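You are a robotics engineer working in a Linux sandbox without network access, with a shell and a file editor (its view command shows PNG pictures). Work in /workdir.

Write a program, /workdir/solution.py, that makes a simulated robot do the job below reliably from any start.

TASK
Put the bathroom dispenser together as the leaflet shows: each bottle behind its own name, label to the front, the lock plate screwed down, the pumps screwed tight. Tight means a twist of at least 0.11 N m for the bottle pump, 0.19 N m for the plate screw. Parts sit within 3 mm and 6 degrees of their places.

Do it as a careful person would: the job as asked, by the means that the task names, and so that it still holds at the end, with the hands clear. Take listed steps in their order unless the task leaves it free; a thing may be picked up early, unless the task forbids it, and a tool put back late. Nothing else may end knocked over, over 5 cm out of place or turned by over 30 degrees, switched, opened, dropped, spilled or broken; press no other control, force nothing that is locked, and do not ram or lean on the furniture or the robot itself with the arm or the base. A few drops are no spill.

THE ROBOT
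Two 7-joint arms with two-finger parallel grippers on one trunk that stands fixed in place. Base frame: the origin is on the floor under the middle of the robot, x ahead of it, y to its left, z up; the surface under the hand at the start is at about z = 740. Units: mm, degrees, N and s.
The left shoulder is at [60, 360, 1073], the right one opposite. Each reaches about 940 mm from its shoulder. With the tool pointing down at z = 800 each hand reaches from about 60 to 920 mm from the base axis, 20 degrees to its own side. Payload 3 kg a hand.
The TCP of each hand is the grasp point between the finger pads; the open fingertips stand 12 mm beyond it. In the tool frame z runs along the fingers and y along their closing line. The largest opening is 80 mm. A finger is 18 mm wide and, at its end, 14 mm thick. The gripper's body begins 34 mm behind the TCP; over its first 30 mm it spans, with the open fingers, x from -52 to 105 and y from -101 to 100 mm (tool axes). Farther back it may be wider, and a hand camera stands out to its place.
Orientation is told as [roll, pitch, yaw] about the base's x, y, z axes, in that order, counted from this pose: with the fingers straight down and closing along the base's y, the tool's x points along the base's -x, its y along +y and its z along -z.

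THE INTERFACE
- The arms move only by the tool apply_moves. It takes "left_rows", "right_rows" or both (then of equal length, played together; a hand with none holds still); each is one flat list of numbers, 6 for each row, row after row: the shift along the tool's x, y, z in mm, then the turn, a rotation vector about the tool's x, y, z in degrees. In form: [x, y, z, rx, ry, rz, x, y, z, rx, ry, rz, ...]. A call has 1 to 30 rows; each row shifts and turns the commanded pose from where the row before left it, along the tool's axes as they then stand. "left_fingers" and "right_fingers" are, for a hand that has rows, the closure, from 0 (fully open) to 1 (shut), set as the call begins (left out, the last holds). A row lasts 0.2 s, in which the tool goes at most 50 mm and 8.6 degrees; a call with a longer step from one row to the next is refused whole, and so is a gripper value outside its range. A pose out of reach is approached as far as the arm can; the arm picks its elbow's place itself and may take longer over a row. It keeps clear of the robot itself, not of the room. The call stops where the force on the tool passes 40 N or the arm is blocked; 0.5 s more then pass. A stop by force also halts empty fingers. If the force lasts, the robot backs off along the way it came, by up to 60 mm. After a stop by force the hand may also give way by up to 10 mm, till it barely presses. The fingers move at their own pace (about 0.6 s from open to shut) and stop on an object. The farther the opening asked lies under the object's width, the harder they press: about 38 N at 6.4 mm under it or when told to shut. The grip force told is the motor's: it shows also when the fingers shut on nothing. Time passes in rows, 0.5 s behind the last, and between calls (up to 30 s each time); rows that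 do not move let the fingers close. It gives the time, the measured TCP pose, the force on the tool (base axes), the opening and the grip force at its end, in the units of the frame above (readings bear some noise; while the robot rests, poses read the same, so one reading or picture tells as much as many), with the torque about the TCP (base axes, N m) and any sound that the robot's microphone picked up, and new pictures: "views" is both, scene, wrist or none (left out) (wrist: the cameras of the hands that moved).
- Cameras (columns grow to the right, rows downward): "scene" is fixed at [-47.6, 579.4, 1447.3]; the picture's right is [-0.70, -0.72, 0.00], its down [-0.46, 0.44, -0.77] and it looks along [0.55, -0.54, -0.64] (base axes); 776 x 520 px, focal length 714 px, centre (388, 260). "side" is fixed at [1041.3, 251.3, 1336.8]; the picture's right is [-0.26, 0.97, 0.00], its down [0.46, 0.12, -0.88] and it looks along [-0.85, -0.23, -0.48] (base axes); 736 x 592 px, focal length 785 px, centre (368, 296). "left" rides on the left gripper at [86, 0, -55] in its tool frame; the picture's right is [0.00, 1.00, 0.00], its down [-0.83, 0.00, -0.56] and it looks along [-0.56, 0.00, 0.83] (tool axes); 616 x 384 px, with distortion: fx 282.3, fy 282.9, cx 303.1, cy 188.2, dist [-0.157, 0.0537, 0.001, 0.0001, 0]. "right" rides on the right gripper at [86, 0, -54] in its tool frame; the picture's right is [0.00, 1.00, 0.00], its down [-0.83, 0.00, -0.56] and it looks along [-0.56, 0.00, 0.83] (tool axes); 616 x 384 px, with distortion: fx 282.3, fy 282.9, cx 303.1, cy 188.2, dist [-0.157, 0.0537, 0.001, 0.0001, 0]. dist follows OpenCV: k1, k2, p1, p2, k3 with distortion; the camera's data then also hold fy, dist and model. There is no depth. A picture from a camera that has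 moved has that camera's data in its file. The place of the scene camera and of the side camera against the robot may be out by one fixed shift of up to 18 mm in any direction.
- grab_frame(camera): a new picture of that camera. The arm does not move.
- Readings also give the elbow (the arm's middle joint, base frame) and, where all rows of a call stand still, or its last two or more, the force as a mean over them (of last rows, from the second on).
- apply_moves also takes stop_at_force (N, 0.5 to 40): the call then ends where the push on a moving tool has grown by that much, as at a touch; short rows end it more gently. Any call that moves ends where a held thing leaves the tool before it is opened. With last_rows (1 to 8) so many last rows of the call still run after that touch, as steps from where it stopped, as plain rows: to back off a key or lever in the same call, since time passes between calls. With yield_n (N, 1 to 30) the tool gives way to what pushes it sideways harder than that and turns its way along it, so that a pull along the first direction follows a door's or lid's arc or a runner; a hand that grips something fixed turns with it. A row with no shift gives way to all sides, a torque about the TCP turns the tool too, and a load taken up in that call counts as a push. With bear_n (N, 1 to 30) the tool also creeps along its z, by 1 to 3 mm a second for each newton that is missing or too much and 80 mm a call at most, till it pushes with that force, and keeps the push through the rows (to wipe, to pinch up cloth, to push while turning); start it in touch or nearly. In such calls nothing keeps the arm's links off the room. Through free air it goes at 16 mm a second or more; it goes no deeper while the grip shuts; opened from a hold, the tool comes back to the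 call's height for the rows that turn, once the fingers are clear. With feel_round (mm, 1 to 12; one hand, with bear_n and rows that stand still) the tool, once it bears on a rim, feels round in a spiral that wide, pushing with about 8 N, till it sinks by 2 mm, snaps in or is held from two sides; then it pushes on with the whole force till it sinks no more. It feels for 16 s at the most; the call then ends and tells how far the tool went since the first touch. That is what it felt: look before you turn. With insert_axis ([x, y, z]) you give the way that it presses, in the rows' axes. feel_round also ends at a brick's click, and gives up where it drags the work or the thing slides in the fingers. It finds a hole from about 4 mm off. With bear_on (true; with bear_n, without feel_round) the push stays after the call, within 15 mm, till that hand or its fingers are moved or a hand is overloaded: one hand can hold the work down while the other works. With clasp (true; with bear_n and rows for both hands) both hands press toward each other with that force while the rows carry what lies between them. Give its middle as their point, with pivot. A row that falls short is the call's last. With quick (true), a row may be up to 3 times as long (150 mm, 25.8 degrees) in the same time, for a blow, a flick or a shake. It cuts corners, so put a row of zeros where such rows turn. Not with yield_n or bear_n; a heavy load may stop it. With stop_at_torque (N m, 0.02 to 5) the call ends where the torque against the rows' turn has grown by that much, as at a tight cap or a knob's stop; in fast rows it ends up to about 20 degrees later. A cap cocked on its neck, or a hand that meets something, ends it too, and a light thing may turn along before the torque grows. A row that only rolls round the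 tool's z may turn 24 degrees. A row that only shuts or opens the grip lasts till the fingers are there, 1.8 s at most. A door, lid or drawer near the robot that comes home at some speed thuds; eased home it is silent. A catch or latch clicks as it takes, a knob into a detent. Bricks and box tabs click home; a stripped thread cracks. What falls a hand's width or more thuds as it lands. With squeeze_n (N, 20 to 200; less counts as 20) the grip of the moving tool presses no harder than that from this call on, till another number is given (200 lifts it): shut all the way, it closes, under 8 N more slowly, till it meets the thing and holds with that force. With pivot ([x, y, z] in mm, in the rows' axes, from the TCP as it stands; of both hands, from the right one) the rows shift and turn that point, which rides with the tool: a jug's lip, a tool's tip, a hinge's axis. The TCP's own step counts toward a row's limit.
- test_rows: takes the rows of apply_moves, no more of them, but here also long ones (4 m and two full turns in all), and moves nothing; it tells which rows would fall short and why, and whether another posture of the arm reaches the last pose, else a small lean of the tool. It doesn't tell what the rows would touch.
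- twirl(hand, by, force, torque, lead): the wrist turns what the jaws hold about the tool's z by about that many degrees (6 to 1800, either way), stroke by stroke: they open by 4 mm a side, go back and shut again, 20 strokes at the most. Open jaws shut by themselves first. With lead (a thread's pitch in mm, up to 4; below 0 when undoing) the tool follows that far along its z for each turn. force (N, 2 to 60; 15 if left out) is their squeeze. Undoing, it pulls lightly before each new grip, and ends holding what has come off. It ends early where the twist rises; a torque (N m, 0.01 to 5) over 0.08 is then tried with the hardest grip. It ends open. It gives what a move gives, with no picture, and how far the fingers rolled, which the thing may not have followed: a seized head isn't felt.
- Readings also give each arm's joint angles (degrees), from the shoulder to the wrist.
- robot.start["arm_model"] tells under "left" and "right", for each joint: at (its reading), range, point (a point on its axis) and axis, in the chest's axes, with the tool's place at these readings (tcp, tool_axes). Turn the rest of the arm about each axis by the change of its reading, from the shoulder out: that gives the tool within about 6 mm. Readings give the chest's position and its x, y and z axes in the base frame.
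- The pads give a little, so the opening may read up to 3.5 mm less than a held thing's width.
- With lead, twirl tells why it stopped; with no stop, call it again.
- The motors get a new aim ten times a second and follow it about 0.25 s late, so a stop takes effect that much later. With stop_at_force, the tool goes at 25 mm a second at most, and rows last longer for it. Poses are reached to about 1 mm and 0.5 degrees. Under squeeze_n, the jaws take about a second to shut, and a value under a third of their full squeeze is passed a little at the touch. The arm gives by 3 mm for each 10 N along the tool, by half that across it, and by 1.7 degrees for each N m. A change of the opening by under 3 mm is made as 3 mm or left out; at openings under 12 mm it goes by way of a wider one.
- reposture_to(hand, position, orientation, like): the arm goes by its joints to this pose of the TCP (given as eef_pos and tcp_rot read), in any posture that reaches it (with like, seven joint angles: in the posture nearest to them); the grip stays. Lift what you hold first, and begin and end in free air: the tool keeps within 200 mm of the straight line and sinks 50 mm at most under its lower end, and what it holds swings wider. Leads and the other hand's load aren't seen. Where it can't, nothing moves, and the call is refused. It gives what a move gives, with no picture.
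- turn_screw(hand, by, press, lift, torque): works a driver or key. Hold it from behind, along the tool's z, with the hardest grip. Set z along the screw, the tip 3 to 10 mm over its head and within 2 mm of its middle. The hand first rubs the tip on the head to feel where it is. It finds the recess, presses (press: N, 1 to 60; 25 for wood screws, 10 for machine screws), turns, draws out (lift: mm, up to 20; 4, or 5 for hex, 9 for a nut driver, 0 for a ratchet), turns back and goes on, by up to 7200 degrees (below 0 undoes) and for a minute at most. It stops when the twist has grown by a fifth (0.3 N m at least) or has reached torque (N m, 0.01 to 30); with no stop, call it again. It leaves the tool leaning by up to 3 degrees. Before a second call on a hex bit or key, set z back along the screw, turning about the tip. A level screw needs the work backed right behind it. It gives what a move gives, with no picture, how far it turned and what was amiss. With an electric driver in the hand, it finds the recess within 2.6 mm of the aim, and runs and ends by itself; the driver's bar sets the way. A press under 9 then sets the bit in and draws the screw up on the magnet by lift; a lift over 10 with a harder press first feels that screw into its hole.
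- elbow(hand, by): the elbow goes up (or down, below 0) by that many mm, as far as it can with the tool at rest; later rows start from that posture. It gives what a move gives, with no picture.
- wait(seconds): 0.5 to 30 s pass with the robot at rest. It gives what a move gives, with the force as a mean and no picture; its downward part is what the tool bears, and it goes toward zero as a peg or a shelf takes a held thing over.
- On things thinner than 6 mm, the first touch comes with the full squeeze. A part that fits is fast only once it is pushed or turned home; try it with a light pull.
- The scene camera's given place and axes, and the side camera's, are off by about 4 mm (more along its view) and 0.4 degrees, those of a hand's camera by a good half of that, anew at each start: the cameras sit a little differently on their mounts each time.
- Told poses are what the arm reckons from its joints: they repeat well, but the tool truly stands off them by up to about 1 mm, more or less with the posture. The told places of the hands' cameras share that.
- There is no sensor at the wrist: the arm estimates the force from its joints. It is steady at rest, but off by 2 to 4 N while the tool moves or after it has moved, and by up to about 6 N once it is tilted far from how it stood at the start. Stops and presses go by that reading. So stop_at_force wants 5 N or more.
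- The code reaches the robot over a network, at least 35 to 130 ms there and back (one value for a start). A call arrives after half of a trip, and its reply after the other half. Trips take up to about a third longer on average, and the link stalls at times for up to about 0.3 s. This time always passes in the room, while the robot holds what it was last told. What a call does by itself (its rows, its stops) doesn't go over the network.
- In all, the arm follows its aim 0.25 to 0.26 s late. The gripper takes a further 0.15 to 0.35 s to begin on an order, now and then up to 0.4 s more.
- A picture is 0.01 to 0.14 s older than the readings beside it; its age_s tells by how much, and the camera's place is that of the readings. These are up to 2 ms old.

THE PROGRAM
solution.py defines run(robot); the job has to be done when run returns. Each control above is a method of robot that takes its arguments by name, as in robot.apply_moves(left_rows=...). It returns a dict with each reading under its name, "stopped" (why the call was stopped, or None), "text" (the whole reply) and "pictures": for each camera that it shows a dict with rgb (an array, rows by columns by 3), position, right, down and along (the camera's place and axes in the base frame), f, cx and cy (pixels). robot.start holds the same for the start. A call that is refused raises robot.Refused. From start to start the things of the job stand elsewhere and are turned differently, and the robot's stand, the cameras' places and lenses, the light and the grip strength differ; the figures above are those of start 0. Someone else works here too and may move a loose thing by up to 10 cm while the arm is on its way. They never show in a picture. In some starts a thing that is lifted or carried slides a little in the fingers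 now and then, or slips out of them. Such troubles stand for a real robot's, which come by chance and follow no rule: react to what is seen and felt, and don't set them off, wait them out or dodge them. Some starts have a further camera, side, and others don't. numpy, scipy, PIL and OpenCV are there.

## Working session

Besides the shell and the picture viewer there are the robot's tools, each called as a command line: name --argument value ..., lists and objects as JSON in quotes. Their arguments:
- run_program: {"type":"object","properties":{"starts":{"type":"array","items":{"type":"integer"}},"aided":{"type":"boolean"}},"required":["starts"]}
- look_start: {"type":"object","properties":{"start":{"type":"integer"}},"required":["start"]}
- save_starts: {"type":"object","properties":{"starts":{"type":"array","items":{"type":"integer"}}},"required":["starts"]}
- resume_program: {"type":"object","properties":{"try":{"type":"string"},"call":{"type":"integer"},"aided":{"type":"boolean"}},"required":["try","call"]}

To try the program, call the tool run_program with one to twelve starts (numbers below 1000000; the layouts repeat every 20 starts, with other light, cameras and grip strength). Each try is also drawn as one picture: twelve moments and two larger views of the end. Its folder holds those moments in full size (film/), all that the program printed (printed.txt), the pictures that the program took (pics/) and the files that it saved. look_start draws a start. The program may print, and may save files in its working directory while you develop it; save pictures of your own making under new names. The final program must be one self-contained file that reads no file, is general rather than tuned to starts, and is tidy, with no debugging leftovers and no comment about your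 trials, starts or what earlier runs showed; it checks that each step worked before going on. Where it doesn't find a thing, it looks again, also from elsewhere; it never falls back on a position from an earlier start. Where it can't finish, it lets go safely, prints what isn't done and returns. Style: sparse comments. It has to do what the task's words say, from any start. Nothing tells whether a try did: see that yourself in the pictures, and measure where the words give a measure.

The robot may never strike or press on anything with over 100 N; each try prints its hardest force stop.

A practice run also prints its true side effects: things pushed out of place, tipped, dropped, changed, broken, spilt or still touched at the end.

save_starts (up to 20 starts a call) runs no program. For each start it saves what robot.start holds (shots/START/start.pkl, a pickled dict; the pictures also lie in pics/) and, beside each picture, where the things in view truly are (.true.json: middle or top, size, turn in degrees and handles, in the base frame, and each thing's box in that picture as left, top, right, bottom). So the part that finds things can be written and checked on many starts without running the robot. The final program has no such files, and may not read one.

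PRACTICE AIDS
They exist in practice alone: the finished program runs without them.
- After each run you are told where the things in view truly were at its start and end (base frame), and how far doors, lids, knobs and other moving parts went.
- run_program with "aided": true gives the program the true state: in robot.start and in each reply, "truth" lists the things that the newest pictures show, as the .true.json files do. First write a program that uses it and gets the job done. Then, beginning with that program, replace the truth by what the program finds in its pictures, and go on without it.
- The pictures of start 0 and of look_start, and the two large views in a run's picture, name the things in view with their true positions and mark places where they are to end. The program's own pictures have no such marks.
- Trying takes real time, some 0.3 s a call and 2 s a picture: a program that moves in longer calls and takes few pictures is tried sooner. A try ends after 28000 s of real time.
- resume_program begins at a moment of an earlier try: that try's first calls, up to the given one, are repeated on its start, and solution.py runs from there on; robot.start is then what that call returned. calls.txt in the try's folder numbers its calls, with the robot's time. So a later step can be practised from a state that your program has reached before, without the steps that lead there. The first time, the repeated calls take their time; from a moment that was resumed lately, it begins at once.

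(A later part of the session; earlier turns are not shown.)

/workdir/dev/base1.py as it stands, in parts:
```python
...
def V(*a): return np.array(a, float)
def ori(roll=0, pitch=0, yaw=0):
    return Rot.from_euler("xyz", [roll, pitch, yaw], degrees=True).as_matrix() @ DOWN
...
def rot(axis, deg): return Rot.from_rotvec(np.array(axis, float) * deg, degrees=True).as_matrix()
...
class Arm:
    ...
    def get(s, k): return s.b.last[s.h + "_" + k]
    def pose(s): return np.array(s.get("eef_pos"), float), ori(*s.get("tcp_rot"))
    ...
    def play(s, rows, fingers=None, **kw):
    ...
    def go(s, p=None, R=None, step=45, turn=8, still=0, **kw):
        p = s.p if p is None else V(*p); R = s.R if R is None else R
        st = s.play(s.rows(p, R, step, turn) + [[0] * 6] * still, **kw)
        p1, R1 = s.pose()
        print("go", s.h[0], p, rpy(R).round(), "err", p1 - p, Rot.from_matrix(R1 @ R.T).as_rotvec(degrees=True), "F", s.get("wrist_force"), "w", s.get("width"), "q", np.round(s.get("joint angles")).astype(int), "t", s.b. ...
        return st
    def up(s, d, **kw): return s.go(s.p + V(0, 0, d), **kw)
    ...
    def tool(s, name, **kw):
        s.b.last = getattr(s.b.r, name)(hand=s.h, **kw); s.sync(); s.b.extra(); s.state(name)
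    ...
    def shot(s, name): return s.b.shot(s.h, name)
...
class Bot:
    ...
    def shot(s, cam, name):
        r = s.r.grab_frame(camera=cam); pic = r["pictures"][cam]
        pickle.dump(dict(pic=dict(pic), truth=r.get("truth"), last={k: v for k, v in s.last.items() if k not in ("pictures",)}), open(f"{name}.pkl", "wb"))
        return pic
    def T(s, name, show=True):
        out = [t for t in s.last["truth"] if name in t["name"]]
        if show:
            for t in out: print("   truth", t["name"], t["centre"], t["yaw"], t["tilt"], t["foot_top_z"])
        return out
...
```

resume_program --try "008_start6" --call 118 --aided true

```text
start 6: the program ran to its end; ended at 340 s after 13 calls; force stops 0; side effects: bathset driver is still touched; picture: runs/009_start6/film.png
truly, at the start (base frame, mm): shampoo dispenser bottle middle [403.0, 350.0, 817.0], turned -90.0 degrees; shower gel dispenser bottle middle [548.0, 340.0, 817.0], turned -90.0 degrees; lotion dispenser bottle middle [468.0, 255.0, 817.0], turned -90.0 degrees; lock plate middle [458.0, 50.0, 764.0], turned -90.0 degrees; bottle pump middle [401.0, -155.0, 823.0], turned -90.0 degrees; bottle pump middle [441.0, -245.0, 823.0], turned -90.0 degrees; bottle pump middle [531.0, -175.0, 823.0], turned -90.0 degrees; plate screw middle [378.0, 195.0, 762.0], turned -90.0 degrees; plate screw middle [378.0, 135.0, 762.0], turned -90.0 degrees; dispenser leaflet middle [732.0, 8.0, 873.0], turned -90.0 degrees; dispenser holder middle [563.0, 50.0, 811.0], turned -90.0 degrees; dispenser job board middle [478.0, 50.0, 800.0], turned -90.0 degrees; cross screwdriver middle [378.0, -10.0, 765.0], turned -90.0 degrees
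truly, at the end (base frame, mm): shampoo dispenser bottle middle [562.0, 120.0, 829.0], turned -92.0 degrees; shower gel dispenser bottle middle [561.0, 50.0, 829.0], turned -92.0 degrees; lotion dispenser bottle middle [560.0, -19.0, 829.0], turned -91.0 degrees; lock plate middle [562.0, 51.0, 875.0], turned -91.0 degrees; bottle pump middle [401.0, -155.0, 823.0], turned -90.0 degrees; bottle pump middle [441.0, -245.0, 823.0], turned -90.0 degrees; bottle pump middle [531.0, -175.0, 823.0], turned -90.0 degrees; plate screw middle [563.0, 172.0, 878.0], turned -92.0 degrees; plate screw middle [559.0, -72.0, 878.0], turned -102.0 degrees; cross screwdriver middle [557.0, 175.0, 1034.0], turned 72.0 degrees; dispenser holder middle [561.0, 50.0, 811.0], turned -91.0 degrees; dispenser leaflet middle [732.0, 8.0, 873.0], turned -90.0 degrees; dispenser job board middle [478.0, 50.0, 800.0], turned -90.0 degrees
0 0 [870.0, 886.0]
   truth plate screw [559.0, -72.0, 878.0] -88.0 0 [870.0, 886.0]
go r [ 558.2  -74.1 1102. ] [ 0.  0. 60.] err [-1.   0.1 -0.1] [ 0.   0.  -0.1] F [-0.8, 0.6, -2.1] w 29.0 q [  6   4  24 110  -2  67 -29] t 185.9
go r [ 558.2  -74.1 1067. ] [ 0.  0. 60.] err [-0.6 -0.   0.3] [0. 0. 0.] F [-1.3, 1.4, -2.3] w 29.0 q [  6   5  24 113  -2  62 -28] t 187.0
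   >> turned: 466.0
turn_screw r [ 544.7  -63.2 1058.8] [-0.2, 0.4, -44.2] F [0.4, 0.9, -2.6] T [0.07, 0.1, -0.02] w 29.0 q [ 17   4  15 115  -1  61  76] t 240.9
   truth plate screw [563.0, 172.0, 878.0] -87.0 0 [870.0, 886.0]
   truth plate screw [559.0, -72.0, 878.0] -102.0 0 [870.0, 886.0]
   truth cross screwdriver [548.0, -60.0, 984.0] 54.0 86 [881.0, 1087.0]
   truth dispenser holder [561.0, 50.0, 811.0] -91.0 0 [750.0, 872.0]
   >> turned: 913.0
   >> stopped: it turns freely and follows no thread
turn_screw r [ 541.4  -59.2 1059.3] [-0.2, 0.5, -24.5] F [0.4, 0.6, -2.8] T [-0.01, 0.09, -0.19] w 29.0 q [ 20   4  12 115  -1  61  57] t 295.0
   truth plate screw [563.0, 172.0, 878.0] -87.0 0 [870.0, 886.0]
   truth plate screw [559.0, -72.0, 878.0] -102.0 0 [870.0, 886.0]
   truth cross screwdriver [544.0, -55.0, 985.0] 75.0 86 [882.0, 1088.0]
   truth dispenser holder [561.0, 50.0, 811.0] -91.0 0 [750.0, 872.0]
go r [ 541.4  -59.2 1109.3] [ -0.   0. -24.] err [-0.1 -0.2  0.5] [0. 0. 0.] F [0.5, 0.5, -2.6] w 29.0 q [ 20   2  12 110   0  68  57] t 296.0
   truth plate screw [563.0, 172.0, 878.0] -87.0 0 [870.0, 886.0]
   truth plate screw [559.0, -72.0, 878.0] -102.0 0 [870.0, 886.0]
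go r [ 562.2  169.9 1102. ] [ 0.  0. 60.] err [-0.7  0.5  1.4] [-0.1  0.   0.1] F [0.5, 0.6, -1.7] w 29.0 q [ 32  37  23  62 -14  83  -7] t 298.7
go r [ 562.2  169.9 1067. ] [ 0.  0. 60.] err [-0.3 -0.1  0.5] [-0.1  0.1  0. ] F [0.0, 1.6, -2.7] w 29.0 q [ 31  37  23  68 -14  78  -7] t 299.9
   >> turned: 443.0
   >> stopped: it turns freely and follows no thread
turn_screw r [ 554.7  172.2 1058.6] [-0.4, 0.9, -33.2] F [-0.6, 0.9, -3.9] T [0.0, -0.13, 0.05] w 29.0 q [44 35  4 70 -2 76 81] t 338.8
   truth plate screw [563.0, 172.0, 878.0] -92.0 0 [870.0, 886.0]
   truth plate screw [559.0, -72.0, 878.0] -102.0 0 [870.0, 886.0]
   truth cross screwdriver [557.0, 176.0, 984.0] 72.0 86 [881.0, 1087.0]
   truth dispenser holder [561.0, 50.0, 811.0] -91.0 0 [750.0, 872.0]
go r [ 554.7  172.2 1108.6] [ -0.   1. -33.] err [ 0.  -0.6 -0.4] [-0.   0.1  0. ] F [-0.1, 1.4, -2.0] w 29.0 q [44 35  4 62 -2 83 81] t 339.8
```

```bash
cd /workdir; R=$(ls -d runs/*|tail -1); echo $R; tail -1 $R/calls.txt; grep -E ">>|turn_screw|holder" $R/printed.txt | cut -c1-200
```

```text
runs/009_start6
131 339.8 s apply_moves
   >> turned: 466.0
turn_screw r [ 544.7  -63.2 1058.8] [-0.2, 0.4, -44.2] F [0.4, 0.9, -2.6] T [0.07, 0.1, -0.02] w 29.0 q [ 17   4  15 115  -1  61  76] t 240.9
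   truth dispenser holder [561.0, 50.0, 811.0] -91.0 0 [750.0, 872.0]
   >> turned: 913.0
   >> stopped: it turns freely and follows no thread
turn_screw r [ 541.4  -59.2 1059.3] [-0.2, 0.5, -24.5] F [0.4, 0.6, -2.8] T [-0.01, 0.09, -0.19] w 29.0 q [ 20   4  12 115  -1  61  57] t 295.0
   truth dispenser holder [561.0, 50.0, 811.0] -91.0 0 [750.0, 872.0]
   >> turned: 443.0
   >> stopped: it turns freely and follows no thread
turn_screw r [ 554.7  172.2 1058.6] [-0.4, 0.9, -33.2] F [-0.6, 0.9, -3.9] T [0.0, -0.13, 0.05] w 29.0 q [44 35  4 70 -2 76 81] t 338.8
   truth dispenser holder [561.0, 50.0, 811.0] -91.0 0 [750.0, 872.0]
```

```bash
cd /workdir; cat > dev/e7.py <<'EOF'
def run(robot):
    b = Bot(robot); L, R = b.L, b.R
    S = V(559.3, -72.2, 894.3)
    L.go(S + V(0, 0, 10), ori(0, 0, -20), still=2); L.go(S, step=3, still=2)
    for i in range(4):
        L.tool("twirl", by=720, force=15, lead=0.8, torque=0.3); b.T("plate screw"); b.T("holder")
        if b.last["stopped"]: break
    L.shot("tw")
EOF
cat dev/base1.py dev/e7.py > solution.py
```

```text
(no output)
```

resume_program --try "005_start6" --call 82 --aided true

```text
start 6: the program ran to its end; ended at 300 s after 6 calls; force stops 0; side effects: bathset lotion is still touched; picture: runs/010_start6/film.png
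truly, at the start (base frame, mm): shampoo dispenser bottle middle [403.0, 350.0, 817.0], turned -90.0 degrees; shower gel dispenser bottle middle [548.0, 340.0, 817.0], turned -90.0 degrees; lotion dispenser bottle middle [468.0, 255.0, 817.0], turned -90.0 degrees; lock plate middle [458.0, 50.0, 764.0], turned -90.0 degrees; bottle pump middle [401.0, -155.0, 823.0], turned -90.0 degrees; bottle pump middle [441.0, -245.0, 823.0], turned -90.0 degrees; bottle pump middle [531.0, -175.0, 823.0], turned -90.0 degrees; plate screw middle [378.0, 195.0, 762.0], turned -90.0 degrees; plate screw middle [378.0, 135.0, 762.0], turned -90.0 degrees; dispenser leaflet middle [732.0, 8.0, 873.0], turned -90.0 degrees; dispenser holder middle [563.0, 50.0, 811.0], turned -90.0 degrees; dispenser job board middle [478.0, 50.0, 800.0], turned -90.0 degrees; cross screwdriver middle [378.0, -10.0, 765.0], turned -90.0 degrees
truly, at the end (base frame, mm): shampoo dispenser bottle middle [558.0, 127.0, 829.0], turned -95.0 degrees; shower gel dispenser bottle middle [552.0, 57.0, 829.0], turned -95.0 degrees; lotion dispenser bottle middle [545.0, -13.0, 829.0], turned -95.0 degrees; lock plate middle [552.0, 58.0, 875.0], turned -95.0 degrees; bottle pump middle [401.0, -155.0, 823.0], turned -90.0 degrees; bottle pump middle [441.0, -245.0, 823.0], turned -90.0 degrees; bottle pump middle [531.0, -175.0, 823.0], turned -90.0 degrees; plate screw middle [563.0, 179.0, 878.0], turned -91.0 degrees; plate screw middle [540.0, -64.0, 874.0], turned -111.0 degrees; dispenser holder middle [552.0, 57.0, 811.0], turned -95.0 degrees; dispenser leaflet middle [732.0, 8.0, 873.0], turned -90.0 degrees; dispenser job board middle [478.0, 50.0, 800.0], turned -90.0 degrees; cross screwdriver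 middle [378.0, -10.0, 765.0], turned -90.0 degrees
go l [559.3 -72.2 904.3] [  0.   0. -20.] err [-0.4 -0.3  0.1] [-0.1 -0.1 -0. ] F [0.7, -1.8, 0.9] w 19.9 q [ 15  34  29 101 -20  50  33] t 124.2
go l [559.3 -72.2 894.3] [  0.   0. -20.] err [-0.3 -0.3 -0.2] [-0.1 -0.1 -0. ] F [0.5, -1.0, 0.9] w 19.9 q [ 16  35  28 101 -21  50  34] t 125.9
   >> fingers rolled: 720.0
   >> strokes: 5
twirl l [556.8 -72.9 890.2] [-0.3, 0.4, 158.8] F [1.2, -0.8, -0.7] T [0.27, 0.11, -0.28] w 15.0 q [   2   42   46  100  -37   54 -138] t 166.7
   truth plate screw [563.0, 172.0, 878.0] -88.0 0 [870.0, 886.0]
   truth plate screw [556.0, -72.0, 877.0] -89.0 0 [869.0, 885.0]
   truth dispenser holder [560.0, 50.0, 811.0] -92.0 0 [750.0, 872.0]
   >> fingers rolled: 720.0
   >> strokes: 5
twirl l [555.3 -73.3 889.3] [-0.4, 0.9, 157.4] F [1.1, 0.1, 0.3] T [0.25, 0.04, -0.03] w 14.7 q [   5   40   42  101  -34   51 -141] t 214.3
   truth plate screw [563.0, 171.0, 878.0] -88.0 0 [870.0, 886.0]
   truth plate screw [554.0, -73.0, 875.0] -89.0 0 [867.0, 883.0]
   truth dispenser holder [559.0, 49.0, 811.0] -92.0 0 [750.0, 872.0]
   >> stopped: the force on the tool changed by as much as was asked; the commanded pose is now the measured one
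   >> fingers rolled: 420.0
   >> strokes: 3
twirl l [550.  -74.3 907.1] [1.3, -1.4, 7.1] F [0.9, 0.0, 0.6] T [-0.02, 0.06, 0.09] w 79.8 q [ 36  29   6 103  -6  48  53] t 300.0
   truth plate screw [563.0, 179.0, 878.0] -91.0 0 [870.0, 886.0]
   truth plate screw [540.0, -64.0, 874.0] -111.0 0 [866.0, 882.0]
   truth dispenser holder [552.0, 57.0, 811.0] -95.0 0 [750.0, 872.0]
```

```bash
cd /workdir; cat > dev/e6.py <<'EOF'
def run(robot):
    b = Bot(robot); L, R = b.L, b.R
    tip = V(-2.2, 0.3, 176)
    def tp():
        p, Rm = R.pose(); return p + Rm @ tip
    def roll(deg, step=8.5, **kw):
        n = int(np.ceil(abs(deg) / step)); t0 = R.p + R.R @ tip
        rows = []; p, Rm = R.p, R.R
        for i in range(n):
            R2 = Rm @ rot([0, 0, 1], deg / n); p2 = t0 - R2 @ tip
            rows.append(list(Rm.T @ (p2 - p)) + [0, 0, deg / n]); p, Rm = p2, R2
        return R.play(rows, **kw)
    S = V(559, -72, 886)
    Rr = ori(0, 0, 170)
    R.go(S + V(0, 0, 8) - Rr @ tip, Rr, still=2)
    for k in range(14):
        z = tp()[2]
        R.go(V(S[0], S[1], z) - Rr @ tip, Rr, still=1); print("tip", tp())
        if k < 3: R.shot(f"over{k}")
        R.play([[0] * 6] * 5, bear_n=8); print("down", tp(), R.get("wrist_force"), R.get("torque"))
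        st = roll(180, bear_n=8, stop_at_torque=0.3); print("turned", tp(), R.get("wrist_force"), R.get("torque"), R.get("tcp_rot"), b.last["time"])
        print([(t["centre"], t["yaw"], t["tilt"]) for t in b.T("plate screw", False) + b.T("holder", False)])
        if k < 3: R.shot(f"in{k}")
        if st: break
        R.up(7)
        roll(-180)
EOF
cat dev/base1.py dev/e6.py > solution.py
```

```text
(no output)
```

resume_program --try "008_start6" --call 118 --aided true

```text
start 6: the program ran to its end; ended at 381 s after 77 calls; force stops 0; side effects: bathset driver is still touched; picture: runs/011_start6/film.png
truly, at the start (base frame, mm): shampoo dispenser bottle middle [403.0, 350.0, 817.0], turned -90.0 degrees; shower gel dispenser bottle middle [548.0, 340.0, 817.0], turned -90.0 degrees; lotion dispenser bottle middle [468.0, 255.0, 817.0], turned -90.0 degrees; lock plate middle [458.0, 50.0, 764.0], turned -90.0 degrees; bottle pump middle [401.0, -155.0, 823.0], turned -90.0 degrees; bottle pump middle [441.0, -245.0, 823.0], turned -90.0 degrees; bottle pump middle [531.0, -175.0, 823.0], turned -90.0 degrees; plate screw middle [378.0, 195.0, 762.0], turned -90.0 degrees; plate screw middle [378.0, 135.0, 762.0], turned -90.0 degrees; dispenser leaflet middle [732.0, 8.0, 873.0], turned -90.0 degrees; dispenser holder middle [563.0, 50.0, 811.0], turned -90.0 degrees; dispenser job board middle [478.0, 50.0, 800.0], turned -90.0 degrees; cross screwdriver middle [378.0, -10.0, 765.0], turned -90.0 degrees
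truly, at the end (base frame, mm): shampoo dispenser bottle middle [562.0, 120.0, 829.0], turned -92.0 degrees; shower gel dispenser bottle middle [561.0, 50.0, 829.0], turned -92.0 degrees; lotion dispenser bottle middle [560.0, -19.0, 829.0], turned -91.0 degrees; lock plate middle [562.0, 51.0, 875.0], turned -91.0 degrees; bottle pump middle [401.0, -155.0, 823.0], turned -90.0 degrees; bottle pump middle [441.0, -245.0, 823.0], turned -90.0 degrees; bottle pump middle [531.0, -175.0, 823.0], turned -90.0 degrees; plate screw middle [563.0, 172.0, 878.0], turned -87.0 degrees; plate screw middle [559.0, -72.0, 877.0], turned 69.0 degrees; cross screwdriver middle [553.0, -77.0, 981.0], turned -148.0 degrees; dispenser leaflet middle [732.0, 8.0, 873.0], turned -90.0 degrees; dispenser holder middle [561.0, 50.0, 811.0], turned -91.0 degrees; dispenser job board middle [478.0, 50.0, 800.0], turned -90.0 degrees
, 811.0], -91.0, 0)]
go r [ 556.8  -70.4 1059.9] [  0.   0. -10.] err [ 0.1 -3.3 -6. ] [-0.8  0.7  0.1] F [-0.3, 0.7, -3.1] w 28.7 q [ 18   6  12 114  -2  62  41] t 321.0
go r [ 561.2  -72.1 1053.6] [  0.   0. 170.] err [ 0.4 -1.6 -1. ] [-0.6  0.8  0.1] F [1.0, 1.6, 7.3] w 28.7 q [  10    7   20  113   -3   62 -138] t 326.9
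tip [556.9 -75.4 876.7]
down [556.9 -75.7 876.6] [0.5, 1.7, 7.7] [-0.07, 0.29, 0.0]
turned [559.3 -71.6 876.9] [0.0, 4.0, 7.4] [0.4, -0.33, -0.02] [0.1, 0.2, -9.9] 333.3
[([563.0, 172.0, 878.0], -87.0, 0), ([559.0, -72.0, 877.0], 69.0, 0), ([561.0, 50.0, 811.0], -91.0, 0)]
go r [ 557.6  -71.9 1059.9] [  0.   0. -10.] err [ 0.3 -2.1 -5.5] [-1.1  0.5 -0.5] F [0.4, 1.1, -2.8] w 28.7 q [ 18   6  12 113  -2  62  42] t 334.1
go r [ 561.2  -72.1 1054. ] [  0.   0. 170.] err [-0.4 -1.  -1.3] [-1.   0.3  0. ] F [-0.8, 0.5, 5.8] w 28.7 q [  10    7   20  113   -4   61 -138] t 340.0
tip [557.7 -76.  876.7]
down [557.8 -76.2 876.6] [-0.3, 0.2, 5.8] [-0.12, 0.07, -0.05]
turned [559.  -71.  876.8] [-0.3, 3.7, 6.8] [0.22, -0.4, 0.04] [-0.1, 0.0, -9.7] 348.9
[([563.0, 172.0, 878.0], -87.0, 0), ([559.0, -72.0, 877.0], 69.0, 0), ([561.0, 50.0, 811.0], -91.0, 0)]
go r [ 556.8  -70.6 1059.8] [ -0.   0. -10.] err [-0.3 -1.9 -4.6] [-0.9  0.5 -0.7] F [-0.8, 1.0, -2.8] w 28.7 q [ 18   6  12 114  -2  62  42] t 349.6
go r [ 561.2  -72.1 1054.9] [  0.   0. 170.] err [ 0.3 -1.5 -2.1] [-0.7  0.4 -0.3] F [-0.3, 1.4, 2.0] w 28.7 q [  10    7   20  113   -3   61 -138] t 355.6
tip [557.9 -75.8 876.8]
down [557.8 -75.7 876.6] [-0.1, 1.0, 7.4] [-0.13, 0.17, 0.08]
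turned [559.2 -71.5 876.7] [0.0, 3.0, 6.9] [0.32, -0.07, 0.0] [0.2, -0.1, -10.3] 362.1
[([563.0, 172.0, 878.0], -87.0, 0), ([559.0, -72.0, 877.0], 69.0, 0), ([561.0, 50.0, 811.0], -91.0, 0)]
go r [ 556.6  -72.  1059.7] [  0.  -0. -10.] err [ 0.4 -1.7 -4.8] [-1.1  0.6  0. ] F [0.2, 2.3, -2.7] w 28.7 q [ 18   6  12 114  -2  62  42] t 362.9
go r [ 561.2  -72.1 1054.9] [  0.   0. 170.] err [ 0.4 -1.5 -2.1] [-0.9  0.4 -0.3] F [-1.2, 1.2, 2.6] w 28.7 q [  10    7   20  113   -4   62 -138] t 368.9
tip [558.2 -76.4 876.8]
down [558.4 -76.5 876.6] [-1.6, 1.4, 6.9] [-0.04, -0.04, 0.07]
turned [560.1 -72.  876.7] [1.1, 1.2, 6.6] [0.43, -0.08, 0.05] [-0.3, -0.1, -10.1] 375.4
[([563.0, 172.0, 878.0], -87.0, 0), ([559.0, -72.0, 877.0], 69.0, 0), ([561.0, 50.0, 811.0], -91.0, 0)]
go r [ 557.7  -70.9 1059.7] [ -0.  -0. -10.] err [-1.  -1.4 -5. ] [-0.7  0.3  0. ] F [0.5, 0.4, -2.6] w 28.7 q [ 19   6  12 114  -2  61  42] t 376.1
```

```bash
cd /workdir; R=$(ls -d runs/*|tail -1); echo $R; tail -1 $R/calls.txt; grep -v "^go" $R/printed.txt | cut -c1-200 | head -40
```

```text
runs/011_start6
195 381.1 s apply_moves
tip [558.8 -71.4 894.2]
down [558.9 -71.8 884.2] [-1.4, 0.2, 9.4] [-0.19, 0.14, 0.12]
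turned [558.  -72.9 883.9] [-2.8, -0.9, 8.1] [-0.37, 0.3, 0.09] [-0.4, 0.0, -10.0] 196.2
[([563.0, 172.0, 878.0], -87.0, 0), ([559.0, -72.0, 878.0], 93.0, 0), ([561.0, 50.0, 811.0], -91.0, 0)]
tip [558.9 -71.7 884. ]
down [558.9 -71.6 884. ] [-1.7, 0.0, 6.9] [-0.31, 0.22, 0.06]
turned [560.1 -73.2 883.5] [-0.1, -1.9, 7.9] [-0.64, 0.09, -0.03] [-0.6, -0.2, -10.0] 209.5
[([563.0, 172.0, 878.0], -87.0, 0), ([559.0, -72.0, 878.0], -87.0, 0), ([561.0, 50.0, 811.0], -91.0, 0)]
tip [559.7 -71.  886.1]
down [559.7 -70.9 886.1] [-0.8, -2.4, 6.9] [-0.53, 0.22, 0.01]
turned [561.4 -72.8 884. ] [0.1, -3.7, 6.3] [-0.74, -0.12, 0.05] [0.1, -0.5, -10.1] 222.8
[([563.0, 172.0, 878.0], -87.0, 0), ([559.0, -72.0, 877.0], 148.0, 0), ([561.0, 50.0, 811.0], -91.0, 0)]
tip [558.2 -65.9 881.9]
down [557.9 -64.9 880.2] [-0.2, 1.7, 6.2] [0.17, -0.2, 0.07]
turned [559.3 -74.4 878. ] [1.7, -3.6, 5.3] [-0.97, -0.21, 0.04] [-0.6, -0.1, -9.8] 236.0
[([563.0, 172.0, 878.0], -87.0, 0), ([559.0, -72.0, 877.0], 7.0, 0), ([561.0, 50.0, 811.0], -91.0, 0)]
tip [556.3 -63.6 878.6]
down [556.9 -63.6 877.8] [-0.6, -0.5, 6.7] [0.01, 0.36, 0.09]
turned [560.7 -66.  877.8] [1.1, -1.0, 7.6] [-0.5, -0.27, 0.08] [0.9, -0.2, -10.0] 249.2
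[([563.0, 172.0, 878.0], -87.0, 0), ([559.0, -72.0, 877.0], 69.0, 0), ([561.0, 50.0, 811.0], -91.0, 0)]
tip [555.9 -66.5 877.7]
down [555.7 -66.4 877.6] [0.1, 2.4, 7.6] [0.08, 0.31, -0.14]
turned [556.7 -63.7 877.7] [-1.2, 4.3, 7.1] [0.47, 0.05, 0.14] [1.6, 0.9, -9.9] 266.1
[([563.0, 172.0, 878.0], -87.0, 0), ([559.0, -72.0, 877.0], 69.0, 0), ([561.0, 50.0, 811.0], -91.0, 0)]
tip [558.  -74.7 877.4]
down [557.9 -74.8 877.3] [-0.7, 3.0, 8.2] [0.05, 0.28, 0.0]
turned [560.1 -73.7 877.1] [0.2, 2.0, 5.3] [0.38, -0.02, -0.01] [-0.3, -0.4, -9.9] 280.0
[([563.0, 172.0, 878.0], -87.0, 0), ([559.0, -72.0, 877.0], 69.0, 0), ([561.0, 50.0, 811.0], -91.0, 0)]
tip [557.1 -74.1 877.2]
down [557.3 -74.3 877.1] [-1.1, -0.2, 8.0] [-0.11, 0.18, 0.09]
turned [558.6 -67.6 877.5] [0.9, 3.6, 8.4] [0.52, -0.07, 0.12] [0.4, 0.3, -10.0] 293.1
[([563.0, 172.0, 878.0], -87.0, 0), ([559.0, -72.0, 877.0], 69.0, 0), ([561.0, 50.0, 811.0], -91.0, 0)]
tip [556.1 -73.9 877. ]
down [556.4 -74.2 877. ] [1.2, 3.2, 6.2] [0.08, 0.3, 0.01]
turned [559.2 -72.8 876.9] [0.6, 3.6, 7.5] [0.52, 0.03, 0.16] [-0.2, -0.3, -10.2] 306.7
[([563.0, 172.0, 878.0], -87.0, 0), ([559.0, -72.0, 877.0], 69.0, 0), ([561.0, 50.0, 811.0], -91.0, 0)]
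tip [558.1 -76.6 876.9]
down [558.  -76.4 876.7] [0.4, 0.2, 7.5] [-0.12, 0.03, 0.04]
turned [559.  -70.5 876.9] [-1.0, 3.6, 8.1] [0.46, 0.08, 0.04] [0.0, 0.0, -9.9] 320.0
[([563.0, 172.0, 878.0], -87.0, 0), ([559.0, -72.0, 877.0], 69.0, 0), ([561.0, 50.0, 811.0], -91.0, 0)]
```

```bash
cd /workdir; ls; ls dev runs; cat dev/base1.py
```

```text
dev
pics
runs
shots
solution.py
start0
viz
dev:
base0.py
base1.py
e1.py
e2.py
e3.py
e4.py
e5.py
e6.py
e7.py
k1.py
kin.py
mont.py
vt.py

runs:
002_start0
003_start0
004_start6
005_start6
006_start6
007_start6
008_start6
009_start6
010_start6
011_start6
import numpy as np, cv2, pickle
from scipy.spatial.transform import Rotation as Rot
np.set_printoptions(suppress=True, precision=1, linewidth=200)
DOWN = np.diag([-1.0, 1.0, -1.0])
def V(*a): return np.array(a, float)
def ori(roll=0, pitch=0, yaw=0):
    return Rot.from_euler("xyz", [roll, pitch, yaw], degrees=True).as_matrix() @ DOWN
def rpy(R): return Rot.from_matrix(R @ DOWN).as_euler("xyz", degrees=True)
def rot(axis, deg): return Rot.from_rotvec(np.array(axis, float) * deg, degrees=True).as_matrix()
def frame(z, x):
    z = V(*z) / np.linalg.norm(z); x = V(*x); x = x - z * (x @ z); x /= np.linalg.norm(x)
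    return np.column_stack([x, np.cross(z, x), z])
class Arm:
    def __init__(s, bot, h):
        s.b = bot; s.h = h; s.sync()
    def get(s, k): return s.b.last[s.h + "_" + k]
    def pose(s): return np.array(s.get("eef_pos"), float), ori(*s.get("tcp_rot"))
    def sync(s): s.p, s.R = s.pose()
    def rows(s, p1, R1, step=45, turn=8):
        p0, R0 = s.p, s.R
        rv = Rot.from_matrix(R0.T @ R1).as_rotvec(degrees=True)
        n = max(1, int(np.ceil(max(np.linalg.norm(p1 - p0) / step, np.linalg.norm(rv) / turn))))
        out = []; R = R0; dR = Rot.from_rotvec(rv / n, degrees=True).as_matrix()
        for i in range(n):
            out.append(list(R.T @ (p1 - p0) / n) + list(rv / n)); R = R @ dR
        return out
    def play(s, rows, fingers=None, **kw):
        if fingers is not None: kw[s.h + "_fingers"] = float(fingers)
        for i in range(0, len(rows), 30):
            s.b.last = s.b.r.apply_moves(**{s.h + "_rows": [float(v) for r in rows[i:i + 30] for v in r]}, **kw)
            for r in rows[i:i + 30]:
                s.p = s.p + s.R @ V(*r[:3]); s.R = s.R @ Rot.from_rotvec(r[3:], degrees=True).as_matrix()
            if s.b.last["stopped"] or "bear_n" in kw or "yield_n" in kw:
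                s.sync()
            if s.b.last["stopped"]: break
        s.b.extra()
        return s.b.last["stopped"]
    def go(s, p=None, R=None, step=45, turn=8, still=0, **kw):
        p = s.p if p is None else V(*p); R = s.R if R is None else R
        st = s.play(s.rows(p, R, step, turn) + [[0] * 6] * still, **kw)
        p1, R1 = s.pose()
        print("go", s.h[0], p, rpy(R).round(), "err", p1 - p, Rot.from_matrix(R1 @ R.T).as_rotvec(degrees=True), "F", s.get("wrist_force"), "w", s.get("width"), "q", np.round(s.get("joint angles")).astype(int), "t", s.b.last["time"])
        return st
    def up(s, d, **kw): return s.go(s.p + V(0, 0, d), **kw)
    def open(s, w, **kw):
        s.play([[0] * 6], fingers=1 - w / 80, **kw)
        print("grip", s.h[0], w, "->", s.get("width"), s.get("finger_force"), "F", s.get("wrist_force"), s.pose()[0])
    def tool(s, name, **kw):
        s.b.last = getattr(s.b.r, name)(hand=s.h, **kw); s.sync(); s.b.extra(); s.state(name)
    def state(s, tag): print(tag, s.h[0], s.pose()[0], s.get("tcp_rot"), "F", s.get("wrist_force"), "T", s.get("torque"), "w", s.get("width"), "q", np.round(s.get("joint angles")).astype(int), "t", s.b.last["time"])
    def shot(s, name): return s.b.shot(s.h, name)
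    def look(s, at, dist, pitch, yaw, name):
        R = ori(0, pitch, yaw)
        cam = V(*at) - R @ V(-0.5629, 0, 0.8265) * dist
        s.go(cam - R @ V(86, 0, -55), R, still=2)
        return s.shot(name)
class Bot:
    def __init__(s, robot):
        s.r = robot; s.last = robot.start; s.L = Arm(s, "left"); s.R = Arm(s, "right")
    def extra(s):
        for l in s.last["text"].split("\n"):
            if not l.startswith(("time", "left_", "right_", "chest", "left joints", "right joints", "stops so far")): print("   >>", l)
    def shot(s, cam, name):
        r = s.r.grab_frame(camera=cam); pic = r["pictures"][cam]
        pickle.dump(dict(pic=dict(pic), truth=r.get("truth"), last={k: v for k, v in s.last.items() if k not in ("pictures",)}), open(f"{name}.pkl", "wb"))
        return pic
    def T(s, name, show=True):
        out = [t for t in s.last["truth"] if name in t["name"]]
        if show:
            for t in out: print("   truth", t["name"], t["centre"], t["yaw"], t["tilt"], t["foot_top_z"])
        return out
def tipxy(pic, arm, px, L=176):
    # tool-frame point at depth L seen at pixel px
    x, y = cv2.undistortPoints(np.array([[px]], float), np.array([[pic["f"], 0, pic["cx"]], [0, pic["fy"], pic["cy"]], [0, 0, 1]]), np.array(pic["dist"]))[0, 0]
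    d = x * pic["right"] + y * pic["down"] + pic["along"]; p, R = arm.pose()
    o = R.T @ (pic["position"] - p); d = R.T @ d
    return o + d * (L - o[2]) / d[2]
```

```bash
cd /workdir; cat dev/e7.py; echo ------; cat dev/e6.py; echo -----; cat dev/kin.py; echo ----; cat dev/vt.py; cat dev/mont.py
```

```text
def run(robot):
    b = Bot(robot); L, R = b.L, b.R
    S = V(559.3, -72.2, 894.3)
    L.go(S + V(0, 0, 10), ori(0, 0, -20), still=2); L.go(S, step=3, still=2)
    for i in range(4):
        L.tool("twirl", by=720, force=15, lead=0.8, torque=0.3); b.T("plate screw"); b.T("holder")
        if b.last["stopped"]: break
    L.shot("tw")
------
def run(robot):
    b = Bot(robot); L, R = b.L, b.R
    tip = V(-2.2, 0.3, 176)
    def tp():
        p, Rm = R.pose(); return p + Rm @ tip
    def roll(deg, step=8.5, **kw):
        n = int(np.ceil(abs(deg) / step)); t0 = R.p + R.R @ tip
        rows = []; p, Rm = R.p, R.R
        for i in range(n):
            R2 = Rm @ rot([0, 0, 1], deg / n); p2 = t0 - R2 @ tip
            rows.append(list(Rm.T @ (p2 - p)) + [0, 0, deg / n]); p, Rm = p2, R2
        return R.play(rows, **kw)
    S = V(559, -72, 886)
    Rr = ori(0, 0, 170)
    R.go(S + V(0, 0, 8) - Rr @ tip, Rr, still=2)
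    for k in range(14):
        z = tp()[2]
        R.go(V(S[0], S[1], z) - Rr @ tip, Rr, still=1); print("tip", tp())
        if k < 3: R.shot(f"over{k}")
        R.play([[0] * 6] * 5, bear_n=8); print("down", tp(), R.get("wrist_force"), R.get("torque"))
        st = roll(180, bear_n=8, stop_at_torque=0.3); print("turned", tp(), R.get("wrist_force"), R.get("torque"), R.get("tcp_rot"), b.last["time"])
        print([(t["centre"], t["yaw"], t["tilt"]) for t in b.T("plate screw", False) + b.T("holder", False)])
        if k < 3: R.shot(f"in{k}")
        if st: break
        R.up(7)
        roll(-180)
-----
class Chain:
    """Kinematics of one arm, for many joint vectors at once."""
    def __init__(self, model, chest):
        self.at = np.radians(model["at"]); self.lo, self.hi = np.radians(model["range"]).T
        self.point = np.array(model["point"]) + chest
        self.axis = np.array(model["axis"]); self.axis /= np.linalg.norm(self.axis, axis=1)[:, None]
        self.tcp = np.array(model["tcp"]) + chest
        self.tool = Rot.from_matrix(np.array(model["tool_axes"]).T).as_matrix()
    def forward(self, q):
        n = len(q); R = np.tile(np.eye(3), (n, 1, 1)); t = np.zeros((n, 3)); pts = []; axes = []
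        for j in range(7):
            pts.append(R @ self.point[j] + t); axes.append(R @ self.axis[j])
            R = R @ Rot.from_rotvec((q[:, j] - self.at[j])[:, None] * self.axis[j]).as_matrix()
            t = pts[-1] - R @ self.point[j]
        return R @ self.tcp + t, R @ self.tool, np.stack(pts, 1), np.stack(axes, 1)
    def solve(self, p, R, q, steps=40):
        q = q.copy()
        for _ in range(steps):
            tp, tR, pts, axes = self.forward(q)
            e = np.hstack([(p - tp) / 300, Rot.from_matrix(R @ tR.transpose(0, 2, 1)).as_rotvec()])
            J = np.concatenate([np.cross(axes, tp[:, None] - pts) / 300, axes], 2)
            d = (J @ np.linalg.solve(J.transpose(0, 2, 1) @ J + 1e-3 * np.eye(6), e[..., None]))[..., 0]
            d *= np.minimum(1, 0.5 / (np.abs(d).max(1, keepdims=True) + 1e-9))
            q = np.clip(q + d, self.lo, self.hi)
        return q, np.linalg.norm(e, axis=1) < 0.004
----
import numpy as np, cv2, pickle
def load(f): return pickle.load(open(f,'rb'))
def project(pic,P):
    P=np.asarray(P,float); d=P-np.asarray(pic['position'])
    z=d@np.asarray(pic['along']); x=d@np.asarray(pic['right'])/z; y=d@np.asarray(pic['down'])/z
    if 'dist' in pic:
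        k1,k2,p1,p2,k3=pic['dist']; r2=x*x+y*y; g=1+k1*r2+k2*r2*r2
        x,y=x*g+2*p1*x*y+p2*(r2+2*x*x), y*g+p1*(r2+2*y*y)+2*p2*x*y
    return np.stack([pic['f']*x+pic['cx'],pic.get('fy',pic['f'])*y+pic['cy']],-1)
def plane(pic,o,eu,ev,wu,wv,res,grid=10):
    u=np.arange(-wu,wu,res); v=np.arange(-wv,wv,res)
    P=np.array(o,float)+u[None,:,None]*np.array(eu)+v[:,None,None]*np.array(ev)
    m=project(pic,P).astype(np.float32)
    im=cv2.remap(np.ascontiguousarray(pic['rgb'][:,:,::-1]),m[...,0],m[...,1],cv2.INTER_CUBIC)
    if grid:
        for a in np.arange(-(wu//grid)*grid,wu,grid):
            for b in np.arange(-(wv//grid)*grid,wv,grid):
                cv2.circle(im,(int(round((a+wu)/res)),int(round((b+wv)/res))),2 if (a==0 or b==0) else 1,(0,0,255) if (a%50==0 and b%50==0) else (255,255,0),-1)
    return im
def top(pic,o,wy,wx,res,grid=10): return plane(pic,o,(0,-1,0),(-1,0,0),wy,wx,res,grid)
def stack(ims):
    W=max(i.shape[1] for i in ims)
    return np.vstack([np.pad(i,((0,4),(0,W-i.shape[1]),(0,0))) for i in ims])
import sys,pickle,cv2,numpy as np,os
# usage: mont.py out scale cols files...   (wrist pictures are turned upright)
out,sc,cols=sys.argv[1],float(sys.argv[2]),int(sys.argv[3]); ims=[]
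for f in sys.argv[4:]:
    if f.endswith('.pkl'):
        d=pickle.load(open(f,'rb')); p=d.get('pic',d); im=p['rgb'][:,:,::-1]; w='dist' in p
    else:
        im=cv2.imread(f); w=('left' in f or 'right' in f)
    if w and not os.environ.get('NOROT'): im=im[::-1,::-1]
    im=cv2.resize(np.ascontiguousarray(im),None,fx=sc,fy=sc,interpolation=cv2.INTER_CUBIC if sc>=1 else cv2.INTER_AREA)
    cv2.putText(im,os.path.basename(f)[:-4],(5,18),0,0.6,(0,0,255),2); ims.append(im)
H=max(i.shape[0] for i in ims);W=max(i.shape[1] for i in ims)
rows=(len(ims)+cols-1)//cols
M=np.zeros((rows*H,cols*W,3),np.uint8)
for k,i in enumerate(ims): M[k//cols*H:k//cols*H+i.shape[0],k%cols*W:k%cols*W+i.shape[1]]=i
cv2.imwrite(out,M)
```

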